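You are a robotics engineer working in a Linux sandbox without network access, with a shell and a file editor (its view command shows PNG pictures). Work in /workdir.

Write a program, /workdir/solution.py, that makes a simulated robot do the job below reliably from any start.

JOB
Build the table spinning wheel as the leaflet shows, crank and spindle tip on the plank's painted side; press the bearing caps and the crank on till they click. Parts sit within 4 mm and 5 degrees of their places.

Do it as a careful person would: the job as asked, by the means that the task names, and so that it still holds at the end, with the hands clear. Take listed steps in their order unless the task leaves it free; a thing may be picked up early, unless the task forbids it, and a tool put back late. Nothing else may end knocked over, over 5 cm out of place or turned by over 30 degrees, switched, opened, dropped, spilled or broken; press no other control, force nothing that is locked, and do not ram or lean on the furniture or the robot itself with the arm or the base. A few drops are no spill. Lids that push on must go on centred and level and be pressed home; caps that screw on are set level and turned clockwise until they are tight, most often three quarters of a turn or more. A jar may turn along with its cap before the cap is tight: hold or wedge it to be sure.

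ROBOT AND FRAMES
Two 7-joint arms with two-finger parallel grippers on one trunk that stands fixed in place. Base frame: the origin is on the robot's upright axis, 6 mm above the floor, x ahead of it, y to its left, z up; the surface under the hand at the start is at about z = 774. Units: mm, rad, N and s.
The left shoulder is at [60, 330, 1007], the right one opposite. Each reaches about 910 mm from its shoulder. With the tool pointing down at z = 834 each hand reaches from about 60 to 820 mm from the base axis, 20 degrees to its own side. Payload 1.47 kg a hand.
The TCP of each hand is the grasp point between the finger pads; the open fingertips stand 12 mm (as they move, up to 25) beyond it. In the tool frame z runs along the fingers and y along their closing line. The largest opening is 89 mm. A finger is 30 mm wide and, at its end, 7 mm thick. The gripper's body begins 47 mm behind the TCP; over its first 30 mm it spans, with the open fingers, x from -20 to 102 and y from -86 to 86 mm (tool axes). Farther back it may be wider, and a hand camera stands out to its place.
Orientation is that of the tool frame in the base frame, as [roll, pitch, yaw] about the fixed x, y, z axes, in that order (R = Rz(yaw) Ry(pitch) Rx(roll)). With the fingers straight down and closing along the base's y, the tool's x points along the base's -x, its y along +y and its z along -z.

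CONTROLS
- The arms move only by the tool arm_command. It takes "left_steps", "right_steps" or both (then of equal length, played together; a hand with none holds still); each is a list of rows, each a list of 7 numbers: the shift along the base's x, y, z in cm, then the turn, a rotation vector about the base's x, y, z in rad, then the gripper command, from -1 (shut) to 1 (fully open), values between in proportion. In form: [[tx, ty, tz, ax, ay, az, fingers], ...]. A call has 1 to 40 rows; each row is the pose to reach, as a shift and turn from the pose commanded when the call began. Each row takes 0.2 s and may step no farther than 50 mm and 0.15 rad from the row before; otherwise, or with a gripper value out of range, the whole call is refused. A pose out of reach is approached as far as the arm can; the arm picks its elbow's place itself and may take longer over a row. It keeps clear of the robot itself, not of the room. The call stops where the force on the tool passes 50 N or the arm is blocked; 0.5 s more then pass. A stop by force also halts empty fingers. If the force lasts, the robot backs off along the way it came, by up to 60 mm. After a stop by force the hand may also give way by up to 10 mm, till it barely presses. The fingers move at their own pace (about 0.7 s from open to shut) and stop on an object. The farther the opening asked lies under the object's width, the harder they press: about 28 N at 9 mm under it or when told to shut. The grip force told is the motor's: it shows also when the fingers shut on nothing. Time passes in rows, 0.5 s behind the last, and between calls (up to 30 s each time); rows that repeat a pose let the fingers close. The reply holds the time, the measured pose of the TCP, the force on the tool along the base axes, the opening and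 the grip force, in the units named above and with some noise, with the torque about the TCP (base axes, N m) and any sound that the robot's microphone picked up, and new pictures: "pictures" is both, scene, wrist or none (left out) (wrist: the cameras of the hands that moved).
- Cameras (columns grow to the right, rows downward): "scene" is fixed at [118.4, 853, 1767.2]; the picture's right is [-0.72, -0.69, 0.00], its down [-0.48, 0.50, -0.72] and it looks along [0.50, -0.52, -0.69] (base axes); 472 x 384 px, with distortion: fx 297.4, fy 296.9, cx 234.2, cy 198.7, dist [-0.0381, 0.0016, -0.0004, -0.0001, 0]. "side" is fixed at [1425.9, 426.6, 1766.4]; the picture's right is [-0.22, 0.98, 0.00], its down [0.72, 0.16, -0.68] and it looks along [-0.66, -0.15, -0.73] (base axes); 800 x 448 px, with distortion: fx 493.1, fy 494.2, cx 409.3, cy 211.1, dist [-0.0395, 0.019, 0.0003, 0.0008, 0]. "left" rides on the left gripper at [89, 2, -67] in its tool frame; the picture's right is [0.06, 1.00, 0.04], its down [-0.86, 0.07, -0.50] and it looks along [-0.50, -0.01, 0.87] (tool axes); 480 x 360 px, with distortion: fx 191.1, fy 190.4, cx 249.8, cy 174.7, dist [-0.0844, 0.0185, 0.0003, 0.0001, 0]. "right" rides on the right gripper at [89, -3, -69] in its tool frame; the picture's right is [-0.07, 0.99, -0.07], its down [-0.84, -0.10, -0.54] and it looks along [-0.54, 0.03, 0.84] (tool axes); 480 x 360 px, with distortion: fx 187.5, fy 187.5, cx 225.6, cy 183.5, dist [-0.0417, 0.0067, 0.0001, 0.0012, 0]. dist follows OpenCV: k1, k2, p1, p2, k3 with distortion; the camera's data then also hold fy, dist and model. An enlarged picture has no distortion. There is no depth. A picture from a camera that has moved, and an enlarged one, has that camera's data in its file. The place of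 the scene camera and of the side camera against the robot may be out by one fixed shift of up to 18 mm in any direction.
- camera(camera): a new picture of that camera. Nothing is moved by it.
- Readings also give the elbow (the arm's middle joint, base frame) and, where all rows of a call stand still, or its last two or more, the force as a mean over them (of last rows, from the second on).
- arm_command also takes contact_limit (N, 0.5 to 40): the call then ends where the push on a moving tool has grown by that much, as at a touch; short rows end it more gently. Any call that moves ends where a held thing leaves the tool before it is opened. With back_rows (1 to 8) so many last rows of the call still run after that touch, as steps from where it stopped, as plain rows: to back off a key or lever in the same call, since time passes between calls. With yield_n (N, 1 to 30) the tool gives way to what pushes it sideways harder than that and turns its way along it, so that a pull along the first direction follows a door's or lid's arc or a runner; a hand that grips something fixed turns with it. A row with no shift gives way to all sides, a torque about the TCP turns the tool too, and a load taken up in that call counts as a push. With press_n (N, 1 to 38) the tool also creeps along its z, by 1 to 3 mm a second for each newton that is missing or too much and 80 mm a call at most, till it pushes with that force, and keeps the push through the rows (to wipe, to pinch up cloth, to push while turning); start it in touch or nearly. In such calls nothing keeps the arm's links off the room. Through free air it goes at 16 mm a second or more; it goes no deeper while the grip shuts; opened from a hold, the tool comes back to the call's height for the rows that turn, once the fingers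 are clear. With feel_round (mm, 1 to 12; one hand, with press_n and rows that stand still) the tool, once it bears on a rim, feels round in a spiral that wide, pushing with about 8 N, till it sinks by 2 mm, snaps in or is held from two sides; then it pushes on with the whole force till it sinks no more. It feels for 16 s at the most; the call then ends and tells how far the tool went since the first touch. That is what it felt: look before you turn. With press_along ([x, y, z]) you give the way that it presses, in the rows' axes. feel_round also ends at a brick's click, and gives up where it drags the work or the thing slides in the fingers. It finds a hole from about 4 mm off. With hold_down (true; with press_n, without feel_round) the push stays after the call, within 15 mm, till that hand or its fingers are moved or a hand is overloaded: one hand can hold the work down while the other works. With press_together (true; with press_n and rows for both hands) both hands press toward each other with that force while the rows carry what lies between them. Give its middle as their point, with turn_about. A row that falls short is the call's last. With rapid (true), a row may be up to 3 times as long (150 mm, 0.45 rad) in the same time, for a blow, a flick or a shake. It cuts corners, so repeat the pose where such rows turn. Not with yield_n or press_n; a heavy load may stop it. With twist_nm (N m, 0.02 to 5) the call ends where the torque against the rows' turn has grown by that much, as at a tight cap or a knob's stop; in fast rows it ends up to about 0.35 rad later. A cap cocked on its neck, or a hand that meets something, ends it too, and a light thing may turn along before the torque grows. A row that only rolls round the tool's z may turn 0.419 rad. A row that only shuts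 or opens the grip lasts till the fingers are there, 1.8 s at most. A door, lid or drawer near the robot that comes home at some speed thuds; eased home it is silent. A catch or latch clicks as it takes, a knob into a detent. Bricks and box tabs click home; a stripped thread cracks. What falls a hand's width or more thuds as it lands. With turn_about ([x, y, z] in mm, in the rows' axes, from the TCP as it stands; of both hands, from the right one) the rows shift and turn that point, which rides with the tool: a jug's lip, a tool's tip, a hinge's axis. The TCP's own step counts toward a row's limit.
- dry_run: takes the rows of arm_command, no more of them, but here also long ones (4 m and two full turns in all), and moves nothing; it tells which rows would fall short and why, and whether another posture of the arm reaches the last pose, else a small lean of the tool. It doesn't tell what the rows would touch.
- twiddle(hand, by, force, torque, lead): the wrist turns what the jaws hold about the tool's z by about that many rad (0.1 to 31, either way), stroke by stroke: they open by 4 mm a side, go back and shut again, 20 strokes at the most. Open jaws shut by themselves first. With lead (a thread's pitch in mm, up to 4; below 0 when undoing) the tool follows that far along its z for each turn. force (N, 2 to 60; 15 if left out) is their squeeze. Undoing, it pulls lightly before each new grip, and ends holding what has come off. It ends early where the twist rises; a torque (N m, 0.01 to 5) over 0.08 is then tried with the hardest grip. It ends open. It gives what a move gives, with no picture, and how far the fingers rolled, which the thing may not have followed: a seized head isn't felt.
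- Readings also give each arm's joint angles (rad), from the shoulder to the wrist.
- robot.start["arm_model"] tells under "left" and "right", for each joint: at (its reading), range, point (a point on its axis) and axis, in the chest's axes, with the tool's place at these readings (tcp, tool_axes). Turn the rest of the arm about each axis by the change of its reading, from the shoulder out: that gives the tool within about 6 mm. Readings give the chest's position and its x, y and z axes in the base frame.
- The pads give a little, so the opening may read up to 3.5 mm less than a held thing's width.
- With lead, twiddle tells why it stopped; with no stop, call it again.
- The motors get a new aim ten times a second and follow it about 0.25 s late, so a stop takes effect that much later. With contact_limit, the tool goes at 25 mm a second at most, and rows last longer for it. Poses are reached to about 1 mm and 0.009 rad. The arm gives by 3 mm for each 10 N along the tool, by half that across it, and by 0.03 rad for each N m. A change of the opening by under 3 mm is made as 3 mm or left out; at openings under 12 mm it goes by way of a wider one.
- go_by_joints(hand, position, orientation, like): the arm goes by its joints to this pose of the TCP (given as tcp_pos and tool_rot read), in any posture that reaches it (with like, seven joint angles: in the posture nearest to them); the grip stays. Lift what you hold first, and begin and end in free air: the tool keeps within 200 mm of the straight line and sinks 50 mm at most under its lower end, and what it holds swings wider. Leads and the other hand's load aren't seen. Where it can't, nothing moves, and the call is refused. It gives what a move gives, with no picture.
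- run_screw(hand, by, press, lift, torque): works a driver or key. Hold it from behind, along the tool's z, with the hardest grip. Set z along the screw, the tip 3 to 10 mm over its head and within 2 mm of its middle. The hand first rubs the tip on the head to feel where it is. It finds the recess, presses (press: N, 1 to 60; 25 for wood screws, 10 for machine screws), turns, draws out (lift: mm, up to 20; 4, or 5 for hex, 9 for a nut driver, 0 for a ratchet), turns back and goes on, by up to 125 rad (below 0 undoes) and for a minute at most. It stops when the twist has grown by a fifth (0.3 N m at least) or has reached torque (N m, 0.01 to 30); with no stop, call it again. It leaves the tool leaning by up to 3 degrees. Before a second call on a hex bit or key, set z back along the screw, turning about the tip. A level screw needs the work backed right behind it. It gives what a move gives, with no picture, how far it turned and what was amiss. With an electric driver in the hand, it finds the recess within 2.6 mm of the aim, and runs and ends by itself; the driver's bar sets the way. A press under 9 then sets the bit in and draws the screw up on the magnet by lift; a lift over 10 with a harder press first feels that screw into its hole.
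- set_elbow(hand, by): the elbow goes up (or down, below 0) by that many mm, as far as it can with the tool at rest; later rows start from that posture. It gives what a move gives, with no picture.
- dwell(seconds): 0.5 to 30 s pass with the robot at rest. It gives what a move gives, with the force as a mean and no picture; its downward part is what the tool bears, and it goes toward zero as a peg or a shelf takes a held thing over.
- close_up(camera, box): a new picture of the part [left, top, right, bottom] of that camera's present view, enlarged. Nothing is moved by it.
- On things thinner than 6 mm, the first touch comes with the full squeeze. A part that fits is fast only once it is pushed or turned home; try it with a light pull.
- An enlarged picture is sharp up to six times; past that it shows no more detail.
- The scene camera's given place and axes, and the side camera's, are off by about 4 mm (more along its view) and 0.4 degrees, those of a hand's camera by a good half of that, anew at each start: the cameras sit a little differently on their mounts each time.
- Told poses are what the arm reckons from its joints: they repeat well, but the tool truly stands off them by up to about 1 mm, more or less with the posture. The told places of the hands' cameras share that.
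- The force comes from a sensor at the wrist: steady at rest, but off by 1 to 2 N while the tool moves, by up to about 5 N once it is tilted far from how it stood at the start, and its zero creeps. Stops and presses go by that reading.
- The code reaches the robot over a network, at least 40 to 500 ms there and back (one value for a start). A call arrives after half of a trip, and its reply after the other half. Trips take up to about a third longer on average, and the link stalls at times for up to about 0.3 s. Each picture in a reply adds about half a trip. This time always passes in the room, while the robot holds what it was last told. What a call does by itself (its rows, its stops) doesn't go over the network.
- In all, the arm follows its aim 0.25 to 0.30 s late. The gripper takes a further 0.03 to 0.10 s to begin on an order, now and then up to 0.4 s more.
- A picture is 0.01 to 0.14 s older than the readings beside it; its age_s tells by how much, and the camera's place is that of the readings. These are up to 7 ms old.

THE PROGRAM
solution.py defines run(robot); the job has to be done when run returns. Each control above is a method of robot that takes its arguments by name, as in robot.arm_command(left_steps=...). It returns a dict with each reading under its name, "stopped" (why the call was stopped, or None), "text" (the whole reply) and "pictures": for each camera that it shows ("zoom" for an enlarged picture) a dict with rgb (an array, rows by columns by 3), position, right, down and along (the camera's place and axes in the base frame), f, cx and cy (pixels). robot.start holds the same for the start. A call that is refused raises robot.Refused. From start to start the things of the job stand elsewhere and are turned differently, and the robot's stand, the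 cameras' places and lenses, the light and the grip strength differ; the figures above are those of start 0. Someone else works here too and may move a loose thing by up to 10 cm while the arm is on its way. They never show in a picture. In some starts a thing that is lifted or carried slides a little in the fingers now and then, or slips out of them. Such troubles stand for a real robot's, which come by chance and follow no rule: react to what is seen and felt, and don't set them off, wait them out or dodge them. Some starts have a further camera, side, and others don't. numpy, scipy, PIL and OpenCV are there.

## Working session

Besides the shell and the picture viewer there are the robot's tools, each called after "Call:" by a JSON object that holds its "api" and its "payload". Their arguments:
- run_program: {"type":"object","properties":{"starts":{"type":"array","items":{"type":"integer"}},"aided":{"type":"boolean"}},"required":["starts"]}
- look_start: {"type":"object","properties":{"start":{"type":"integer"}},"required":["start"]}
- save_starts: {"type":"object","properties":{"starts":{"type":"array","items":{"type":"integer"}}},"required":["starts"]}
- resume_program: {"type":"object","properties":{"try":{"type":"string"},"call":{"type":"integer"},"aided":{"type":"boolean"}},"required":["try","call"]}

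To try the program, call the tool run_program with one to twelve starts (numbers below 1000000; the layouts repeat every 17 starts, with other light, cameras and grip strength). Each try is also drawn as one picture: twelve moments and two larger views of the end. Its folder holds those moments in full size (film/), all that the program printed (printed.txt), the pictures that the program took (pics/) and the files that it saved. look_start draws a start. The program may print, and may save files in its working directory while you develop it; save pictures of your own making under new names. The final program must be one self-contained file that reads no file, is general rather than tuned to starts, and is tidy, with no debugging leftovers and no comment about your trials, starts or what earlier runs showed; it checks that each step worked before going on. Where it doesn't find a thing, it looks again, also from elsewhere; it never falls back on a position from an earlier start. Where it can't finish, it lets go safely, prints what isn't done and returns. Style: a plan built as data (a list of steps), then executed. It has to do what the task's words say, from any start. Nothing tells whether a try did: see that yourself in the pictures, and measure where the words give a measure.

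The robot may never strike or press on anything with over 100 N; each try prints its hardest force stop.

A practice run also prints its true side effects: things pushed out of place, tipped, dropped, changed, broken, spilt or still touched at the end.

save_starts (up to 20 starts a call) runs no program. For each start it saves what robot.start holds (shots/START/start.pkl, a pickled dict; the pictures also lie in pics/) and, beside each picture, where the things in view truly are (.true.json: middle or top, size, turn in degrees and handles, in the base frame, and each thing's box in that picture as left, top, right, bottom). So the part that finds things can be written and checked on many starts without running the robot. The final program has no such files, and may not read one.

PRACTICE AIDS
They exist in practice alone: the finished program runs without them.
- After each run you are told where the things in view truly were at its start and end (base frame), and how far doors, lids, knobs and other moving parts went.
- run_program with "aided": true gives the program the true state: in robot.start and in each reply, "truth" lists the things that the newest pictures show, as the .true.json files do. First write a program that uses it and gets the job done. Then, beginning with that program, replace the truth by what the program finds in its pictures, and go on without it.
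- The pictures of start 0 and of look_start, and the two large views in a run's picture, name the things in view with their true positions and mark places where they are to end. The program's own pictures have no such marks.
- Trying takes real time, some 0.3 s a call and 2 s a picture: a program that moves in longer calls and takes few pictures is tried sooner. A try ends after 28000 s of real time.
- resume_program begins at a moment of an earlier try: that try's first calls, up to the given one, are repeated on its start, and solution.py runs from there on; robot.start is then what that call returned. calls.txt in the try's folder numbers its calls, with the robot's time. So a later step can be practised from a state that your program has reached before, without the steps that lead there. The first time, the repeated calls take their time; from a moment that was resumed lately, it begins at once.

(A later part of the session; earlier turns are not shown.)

View /workdir/tmp/a.png

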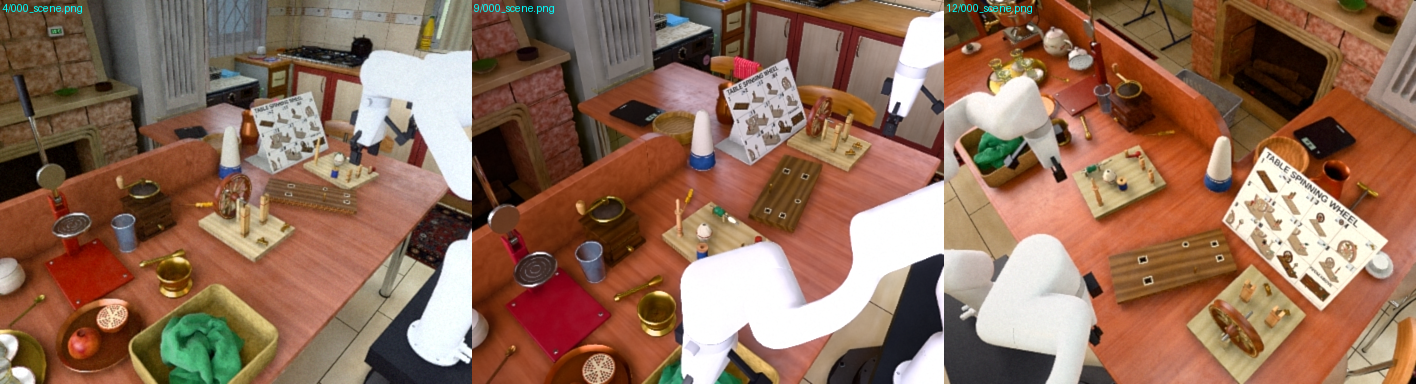

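```bash
cd /workdir && wc -l src/*.py dev/*.py && cat dev/build.sh
```

```text
   111 src/a_geometry.py
   272 src/b_shapes.py
    73 src/c_parts.py
   195 src/d_vision.py
    72 src/e_gripper.py
   220 src/f_arm.py
   129 src/g_finding.py
   126 src/h_bench.py
   273 src/i_planner.py
    76 src/j_mover.py
   183 src/k_scout.py
   144 src/l_handler.py
   160 src/m_builder.py
    60 dev/base.py
    10 dev/calls.py
    16 dev/chk_survey.py
     9 dev/ed.py
    52 dev/exp1.py
     6 dev/exp2.py
     9 dev/lay.py
    45 dev/lib.py
    15 dev/mont.py
    29 dev/plantest.py
    66 dev/rec.py
    22 dev/rect.py
    33 dev/refine.py
    13 dev/resume.py
     8 dev/see.py
    12 dev/sizes.py
     6 dev/truth.py
     6 dev/upto.py
  2451 total
#!/bin/sh
cd /workdir; cat src/*.py "$@" dev/rec.py > solution.py; python3 -m py_compile solution.py
```

```bash
cd /workdir && cat src/a_*.py src/b_*.py src/c_*.py
```

```text
"""Builds the table spinning wheel with two arms, guided by the hand cameras.

Lengths are in mm, angles in rad, forces in N; a pose is a 4 x 4 matrix in the base frame.
"""
import heapq
import itertools
import re
from collections import namedtuple
from dataclasses import dataclass
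from functools import cached_property, lru_cache

import cv2
import numpy as np
from scipy.optimize import least_squares
from scipy.spatial import ConvexHull, cKDTree
from scipy.spatial.transform import Rotation

# ---------------------------------------------------------------------------- poses

X, Y, Z = np.eye(3)
PI = np.pi
norm = np.linalg.norm
inv = np.linalg.inv


def unit(v):
    v = np.asarray(v, float)
    return v / np.maximum(norm(v, axis=-1, keepdims=True), 1e-9)


def dot(a, b):
    return (a * b).sum(-1)


def rot(vector):
    return Rotation.from_rotvec(vector).as_matrix()


def rotvec(matrix):
    return Rotation.from_matrix(matrix[..., :3, :3]).as_rotvec()


def angle(a, b):
    return np.arccos(np.clip(dot(unit(a), unit(b)), -1, 1))


def swing(a, b):
    """The shortest rotation that takes direction a to direction b."""
    axis = np.cross(a, b)
    if norm(axis) < 1e-9:
        axis = np.cross(a, X if abs(unit(a)[0]) < 0.9 else Y)
    return rot(unit(axis) * angle(a, b))


def pose(rotation=np.eye(3), position=(0, 0, 0)):
    result = np.eye(4)
    result[:3, :3], result[:3, 3] = rotation, position
    return result


def apply(frame, points):
    return np.asarray(points, float) @ frame[:3, :3].T + frame[:3, 3]


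def carried(tools, points):
    """Where points of the tool frame are, for one tool pose or many."""
    return points @ np.swapaxes(tools[..., :3, :3], -1, -2) + tools[..., None, :3, 3]


def shifted(frame, by):
    result = frame.copy()
    result[..., :3, 3] += by
    return result


def heading(frame):
    return np.arctan2(frame[1, 0], frame[0, 0])


def scaled(frame, scale):
    return pose(frame[:3, :3], frame[:3, 3] * scale)


def turned(frame, rotation, about):
    return pose(rotation, about - rotation @ about) @ frame


def motion(start, end):
    """The shift and the turn that lead from one pose to another."""
    return np.r_[(end - start)[:3, 3], rotvec(end @ inv(start))]


def part_way(start, end, share):
    by = motion(start, end) * share
    return pose(rot(by[3:]) @ start[:3, :3], start[:3, 3] + by[:3])


def spun(frame, turns):
    """The pose, turned about its own z in so many equal steps."""
    return np.array([frame @ pose(rot(Z * 2 * PI * k / turns)) for k in range(turns)])


def circle(count):
    turn = np.arange(count) * 2 * PI / count
    return np.stack([np.cos(turn), np.sin(turn), 0 * turn], 1)


def grid(*axes):
    return np.stack(np.meshgrid(*axes, indexing="ij"), -1).reshape(-1, len(axes)).astype(float)


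# ---------------------------------------------------------------------------- shapes

COLOURS = ("wood", "brown", "red", "green", "blue", "white", "brass")


class Shape:
    """A rigid thing: convex solids, with the edges and colours that a camera sees of them."""

    def __init__(self, scale=1.0, spacing=2.0):
        self.scale, self.spacing = scale, spacing
        self.planes, self.first_plane = np.zeros((0, 4), np.float32), []
        self.corners = self.surface = np.zeros((0, 3))
        self.lines = np.zeros((0, 9))   # point, tangent, way to the brighter side if known
        self.flanks = np.zeros((0, 6))  # point on a lathe axis, radius, the profile's direction
        self.skin = np.zeros((0, 4))    # point, colour

    @cached_property
    def middle(self):
        return (self.corners.min(0) + self.corners.max(0)) / 2

    @cached_property
    def radius(self):
        return norm(self.corners - self.middle, axis=1).max()

    @cached_property
    def cloud(self):
        points = np.vstack([self.corners, self.lines[:, :3], self.surface])
        return points[np.unique(np.rint(points / 2.5), axis=0, return_index=True)[1]]

    def between(self, a, b, spacing=None):
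        a, b = np.asarray(a, float), np.asarray(b, float)
        count = max(1, round(norm(b - a) / (spacing or self.spacing)))
        return a + np.multiply.outer((np.arange(count) + 0.5) / count, b - a)

    def solid(self, corners):
        corners = np.asarray(corners, float) * self.scale
        planes = ConvexHull(corners).equations
        planes = planes[np.unique(planes.round(4), axis=0, return_index=True)[1]]
        self.first_plane.append(len(self.planes))
        self.planes = np.vstack([self.planes, planes]).astype(np.float32)
        self.corners = np.vstack([self.corners, corners])

    def paint(self, points, colour):
        self.surface = np.vstack([self.surface, points * self.scale])
        if colour:
            rows = np.column_stack([points * self.scale, np.full(len(points), COLOURS.index(colour))])
            self.skin = np.vstack([self.skin, rows])

    def mark(self, points, tangent, bright):
        rows = np.hstack(np.broadcast_arrays(points * self.scale, tangent, bright))
        self.lines = np.vstack([self.lines, rows])

    def line(self, a, b, bright=0 * Z):
        self.mark(self.between(a, b), unit(np.subtract(b, a)), bright)

    def ring(self, r, z, at=(0, 0), bright_out=0, bright_up=0):
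        out = circle(max(10, round(2 * PI * r / self.spacing)))
        self.mark(out * r + [*at, z], np.cross(Z, out), out * bright_out + Z * bright_up)

    def rectangle(self, half_x, half_y, z, at=(0, 0), bright_out=0, bright_up=0):
        half = np.array([half_x, half_y, 0])
        for out in circle(4):
            middle, along = out * half + [*at, z], np.cross(Z, out) * half
            self.line(middle - along, middle + along, out * bright_out + Z * bright_up)

    def box(self, xs, ys, zs, colour=None):
        spans = xs, ys, zs
        self.solid(grid(*spans))
        for face in range(3):
            axes = [span if k == face else self.between(*span, 2 * self.spacing) for k, span in enumerate(spans)]
            self.paint(grid(*axes), colour)

    def outline(self, half_profile, half_y):
        """The edges of a profile (x, z) that is mirrored in x and drawn out along y."""
        profile = half_profile + [(-x, z) for x, z in reversed(half_profile)]
        for (x0, z0), (x1, z1) in zip(profile, profile[1:] + profile[:1]):
            self.line((x0, -half_y, z0), (x0, half_y, z0))
            for y in (-half_y, half_y):
                self.line((x0, y, z0), (x1, y, z1))

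    def lathe(self, profile, colour=None, rings=(), at=(0, 0)):
        """A body turned about z from its profile (r, z); rings are the profile's sharp corners."""
        for a, b in zip(profile, profile[1:]):
            self.solid(np.vstack([circle(12) * r + [*at, z] for r, z in (a, b)]))
            way = unit(np.subtract(b, a))
            rows = [[*np.array([*at, z, r]) * self.scale, *way] for r, z in self.between(a, b)]
            self.flanks = np.vstack([self.flanks, rows])
            for r, z in self.between(a, b, 2 * self.spacing):
                self.paint(circle(max(6, round(PI * r / self.spacing))) * r + [*at, z], colour)
        for index in rings:
            self.ring(*profile[index], at)

    def edges(self, eye):
        """The fixed edges and the outlines of the turned bodies, as seen from eye."""
        base, (r, dr, dz) = self.flanks[:, :3], self.flanks[:, 3:].T
        to_eye = eye - base
        cosine = (r + dr / dz * to_eye[:, 2]) / np.maximum(norm(to_eye[:, :2], axis=1), 1e-6)
        rows = [self.lines]
        for side in (-1, 1):
            turn = np.arctan2(to_eye[:, 1], to_eye[:, 0]) + side * np.arccos(np.clip(cosine, -1, 1))
            out = np.stack([np.cos(turn), np.sin(turn), 0 * turn], 1)
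            flank = np.hstack([base + out * r[:, None], out * dr[:, None] + np.outer(dz, Z), 0 * out])
            rows.append(flank[abs(cosine) < 0.97])
        return np.vstack(rows)

    def hides(self, points, eye, grown):
        """Which of the points have a solid between them and the eye."""
        hidden = norm(np.cross(unit(points - eye), self.middle - eye), axis=1) < self.radius + 1
        normals, offsets = self.planes[:, :3], self.planes[:, 3] - np.float32(grown)
        start = points[hidden].astype(np.float32) @ normals.T + offsets
        change = (normals @ eye.astype(np.float32) + offsets) - start
        crossing = -start / np.where(abs(change) < 1e-6, np.float32(1e-6), change)
        enter = np.maximum.reduceat(np.where(change <= -1e-6, crossing, 0), self.first_plane, axis=1)
        leave = np.minimum.reduceat(np.where(change > -1e-6, crossing, 1), self.first_plane, axis=1)
        hidden[hidden] = (enter < leave).any(1)
        return hidden


TALL_SOCKETS = (-85, 36), (-85, -36)
SHORT_SOCKETS = (150, 26), (150, -26)
DISTAFF_HOLE = 60, 50
PEG = 60, -50
PLANK_SIZE = 380, 156, 26
BOARD_SIZE = 220, 280, 22
TENON = 16
USUAL_SCALE = 0.96


def plank_shape(scale):
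    """Origin in the middle of the top face; the painted side, by the peg, is toward -y."""
    shape = Shape(scale)
    length, width, height = PLANK_SIZE
    shape.box((-length / 2, length / 2), (-width / 2, width / 2), (-height, 0))
    for sockets, half_x, half_y in ((TALL_SOCKETS, 11.5, 9.5), (SHORT_SOCKETS, 8.5, 7.5)):
        for at in sockets:
            shape.rectangle(half_x, half_y, 0, at, bright_out=1)
            shape.rectangle(half_x + 2.5, half_y + 2.5, 0, at, bright_out=-1)
    shape.ring(7.5, 0, DISTAFF_HOLE, bright_out=1)
    shape.ring(10, 0, DISTAFF_HOLE, bright_out=-1)
    shape.lathe([(4, 0), (4, 37), (2, 40)], at=PEG)
    return shape


def board_shape(scale):
    shape = Shape(scale, 6)
    length, width, height = BOARD_SIZE
    shape.box((-length / 2, length / 2), (-width / 2, width / 2), (-height, 0))
    shape.outline([(length / 2, -height), (length / 2, 0)], width / 2)
    return shape


def cradle_shape(scale, half_length, inner, outer, height):
    shape = Shape(scale)
    for side in (-1, 1):
        shape.box((-half_length, half_length), (side * inner, side * outer), (0, height))
    return shape


def post_shape(scale, half_x, half_y, half_tenon, half_slot, slot, top):
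    shape = Shape(scale)
    ys = -half_y, half_y
    shape.box((-half_tenon, half_tenon), ys, (0, TENON), "wood")
    shape.box((-half_x, half_x), ys, (TENON, slot), "wood")
    for side in (-1, 1):
        shape.box((side * half_slot, side * half_x), ys, (slot, top), "wood")
    shape.outline([(half_tenon, 0), (half_tenon, TENON), (half_x, TENON), (half_x, top - 0.3),
                   (half_slot + 2, top), (half_slot, top - 3), (half_slot, slot)], half_y)
    for z, colour in ((28.2, "red"), (33.2, "green"), (slot - 15, "red")):
        shape.skin = shape.skin[abs(shape.skin[:, 2] - z * scale) > 2]
        shape.paint(grid(shape.between(-half_x, half_x), ys, [z]), colour)
        shape.paint(grid((-half_x, half_x), shape.between(*ys), [z]), colour)
        for side in (-1, 1):
            shape.rectangle(half_x + 0.2, half_y + 0.2, z + 1.5 * side, bright_up=side)
    return shape


def tall_post_shape(scale):
    return post_shape(scale, 15, 8, 10, 5.5, 122, 138)


def short_post_shape(scale):
    return post_shape(scale, 11, 6, 7, 3.5, 67, 79)


def wheel_shape(scale):
    """Origin in the hub, z toward the long end of the axle."""
    shape = Shape(scale, 4)
    out = circle(24)
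    for a, b in zip(out, np.roll(out, 1, 0)):
        shape.solid([way * r + Z * z for way in (a, b) for r in (75.7, 88) for z in (-12, 12)])
    shape.paint(circle(60) * 88, "brown")
    for z in (-12, 12):
        shape.paint(circle(60) * 77 + Z * z, "brown")
        shape.ring(88, z)
        shape.ring(75, z)
        shape.ring(80.5, z, bright_out=1)
        shape.ring(82.5, z, bright_out=-1)
    for r in range(24, 75, 8):
        shape.paint(np.vstack([circle(r) * r + Z * z for z in (-6, 6)]), None)
    shape.spacing = 2
    shape.lathe([(9, -26), (20, -10), (20, 10), (9, 26)], "brown", rings=(0, 3))
    shape.lathe([(3.5, -49), (5, -47.5), (5, -26)], rings=(0,))
    shape.lathe([(5, 26), (5, 64.5), (3.5, 66)], rings=(2,))
    return shape


def cap_shape(scale):
    shape = Shape(scale, 1.5)
    shape.box((-18.3, 18.3), (-7.9, 7.9), (7, 11), "brass")
    for side in (-1, 1):
        shape.box((side * 15.6, side * 19.1), (-7.9, 7.9), (0, 9), "brass")
    shape.outline([(15.6, 7), (15.6, 0), (19.1, 0), (19.1, 9), (18.3, 11)], 7.9)
    shape.lathe([(6.7, 11), (6.7, 23.5), (5.3, 25)], "brass", rings=(0, 2))
    return shape


def crank_shape(scale):
    """Origin in the mouth of the bore, z into the bore, x toward the handle."""
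    shape = Shape(scale, 1.5)
    shape.lathe([(10.3, 0), (11.5, 1.2), (11.5, 17.5), (10.1, 19)], "red", rings=(0, 3))
    shape.box((10, 49), (-6, 6), (0, 7), "red")
    for z in (0.3, 6.7):
        shape.line((49, -5, z), (49, 5, z))
        for y in (-6, 6):
            shape.line((11, y, z), (48, y, z))
    shape.lathe([(4.5, 7), (7, 13), (7, 36), (4, 40)], "wood", rings=(0, 2, 3), at=(42, 0))
    return shape


def spindle_shape(scale):
    """Origin in the whorl, z toward the tip."""
    shape = Shape(scale)
    shape.lathe([(2, -41), (3, -39), (3, -19)], rings=(0,))
    shape.lathe([(7, -19), (13, -12.9), (13, -4), (10, 0), (13, 4), (13, 12.9), (7, 19)], "green", rings=(0, 1, 5, 6))
    shape.lathe([(3, 19), (3, 42)])
    shape.lathe([(3.5, 42), (6.3, 46), (7.7, 54), (6.3, 63), (3.2, 72)], "white", rings=(0, 4))
    shape.lathe([(3, 72), (3, 76), (1.7, 86)], rings=(2,))
    return shape


def distaff_shape(scale):
    shape = Shape(scale)
    shape.lathe([(4, 0), (6, 3), (6, TENON)], "wood", rings=(0,))
    shape.lathe([(11, TENON), (11, 20), (7, 26), (8.6, 48), (6.9, 110), (12, 115), (12, 119)], "wood", rings=(0, 1, 5, 6))
    shape.lathe([(5, 119), (5, 161), (2, 165)], "wood", rings=(0, 2))
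    for z in (45, 52):
        shape.paint(circle(24) * 8.8 + Z * z, "red")
        for side in (-1, 1):
            shape.ring(8.6, z + 0.9 * side, bright_up=side)
    return shape


def cone_shape(scale):
    shape = Shape(scale)
    shape.lathe([(15.5, 0), (21.5, 9), (23, 18), (22, 27), (19, 40), (13, 53), (9, 58)], "white", rings=(0,))
    shape.paint(circle(60) * 23.6 + Z * 27, "red")
    shape.ring(24.4, 26.6)
    shape.ring(6.5, 0, bright_out=1)
    shape.ring(5.4, 58, bright_out=1)
    return shape


def bobbin_shape(scale):
    shape = Shape(scale)
    shape.lathe([(15.7, 4), (15.7, 42)], "blue", rings=(0, 1))
    for z, end in ((0, 0), (42, 46)):
        shape.lathe([(17, z), (17, z + 4)], "wood", rings=(0, 1))
        shape.paint(circle(24) * 11 + Z * end, "wood")
        shape.ring(6, end, bright_out=1)
    return shape


# ---------------------------------------------------------------------------- the parts and the plan

UPRIGHT, LEVEL = np.eye(3), rot(X * PI / 2)
ROUND = 24
Grip = namedtuple("Grip", "point closing width cost")


def grips_round(point, width, cost, count):
    """Grips from so many sides on something that is round about z."""
    return tuple(Grip(point, closing, width, cost) for closing in circle(2 * count)[:count])


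@dataclass(frozen=True, eq=False)
class Kind:
    name: str
    shape: object
    turns: int          # in so many turns about its z it looks the same
    stored: np.ndarray  # its pose on a parts board
    downs: tuple        # what may point down when it lies loose; it is set down on the first
    grips: tuple
    cradle: tuple = ()  # half length, inner and outer half gap and height of the cheeks that it is stored in
    tips: tuple = ()    # how far the closing fingers may tip it in its cradle
    play: float = 5     # the room between it and each open finger


TALL_POST = Kind("tall post", tall_post_shape, 2, pose(UPRIGHT, Z * -17), (Y, X, -Z),
                 (Grip(Z * 119, Y, 16, 0), Grip(Z * 119, X, 30, 0.2), Grip(Z * 78, Y, 16, 0.4), Grip(Z * 78, X, 30, 0.5)))
SHORT_POST = Kind("short post", short_post_shape, 2, pose(UPRIGHT, Z * -17), (Y, X, -Z),
                  (Grip(Z * 64, X, 22, 0), Grip(Z * 64, Y, 12, 1)))
WHEEL = Kind("wheel", wheel_shape, 1, pose(LEVEL, Z * 92), (-Y, (0, -0.41, -0.91), (0, -0.54, 0.84)),
             tuple(Grip(out * 81, Z, 24, abs(out[0])) for out in circle(16)[2:7]),
             cradle=(45, 28, 46, 98), tips=(0.05, 0.1, 0.15), play=18)
CAP = Kind("bearing cap", cap_shape, 2, pose(), (-Z, Y, X, (0.73, 0, 0.68), Z),
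           (Grip(Z * 8, X, 38, 0), Grip(Z * 11, Y, 16, 0.6), *grips_round(Z * 22, 13.4, 1.2, 8)))
CRANK = Kind("crank", crank_shape, 1, pose(), (-Z, (0.11, 1, 0), (0.11, -1, 0), (-0.42, 0, 0.91)),
             (Grip(Z * 11, Y, 23, 0), *grips_round(Z * 16, 23, 0.6, 6), *grips_round(X * 42 + Z * 28, 14, 1, 4)))
SPINDLE = Kind("spindle", spindle_shape, ROUND, pose(LEVEL, Z * 22.8), (-Y, (0, -1, 0.15)),
               (Grip(Z * 0, X, 26, 0), Grip(Z * 54, X, 15.4, 1.5)), cradle=(12, 22, 30, 28))
DISTAFF = Kind("distaff", distaff_shape, ROUND, pose(UPRIGHT, Z * -17), (Y,),
               (Grip(Z * 146, X, 10, 0), Grip(Z * 85, X, 16, 1)))
CONE = Kind("wool cone", cone_shape, ROUND, pose(), (-Z, (0, 1, 0.17), Z), (Grip(Z * 22, X, 46, 0),))
BOBBIN = Kind("bobbin", bobbin_shape, ROUND, pose(), (-Z, Y), (Grip(Z * 42, X, 34, 0),))


@dataclass(frozen=True, eq=False)
class Step:
    name: str
    kind: Kind
    seat: np.ndarray      # the part's place in the plank's frame
    depth: float          # how far it slides in
    on: tuple = ()        # the steps whose parts bear it, if the plank does not
    way: tuple = (0, 0, -1)
    press_at: float = 0   # where on its z the part is pressed till it clicks, if it does
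    back_at: float = 0    # where on its z the bearer has to be held against that push


PLAN = [
    Step("rear tall post", TALL_POST, pose(UPRIGHT, (*TALL_SOCKETS[0], -TENON)), TENON),
    Step("front tall post", TALL_POST, pose(UPRIGHT, (*TALL_SOCKETS[1], -TENON)), TENON),
    Step("wheel", WHEEL, pose(LEVEL, (-85, 0, 111)), 16, ("rear tall post", "front tall post")),
    Step("rear cap", CAP, pose(UPRIGHT, (*TALL_SOCKETS[0], 115)), 7, ("rear tall post",), press_at=25),
    Step("front cap", CAP, pose(UPRIGHT, (*TALL_SOCKETS[1], 115)), 7, ("front tall post",), press_at=25),
    Step("crank", CRANK, pose(LEVEL @ rot(-Z * PI / 2), (-85, -52, 111)), 14, ("wheel",),
         way=(0, 1, 0), press_at=19, back_at=-49),
    Step("rear short post", SHORT_POST, pose(UPRIGHT, (*SHORT_SOCKETS[0], -TENON)), TENON),
    Step("front short post", SHORT_POST, pose(UPRIGHT, (*SHORT_SOCKETS[1], -TENON)), TENON),
    Step("spindle", SPINDLE, pose(LEVEL, (150, 0, 54)), 12, ("rear short post", "front short post")),
    Step("distaff", DISTAFF, pose(UPRIGHT, (*DISTAFF_HOLE, -TENON)), TENON),
    Step("wool cone", CONE, pose(UPRIGHT, (*DISTAFF_HOLE, 103)), 46, ("distaff",)),
    Step("bobbin", BOBBIN, pose(UPRIGHT, (*PEG, 0)), 40),
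]
```

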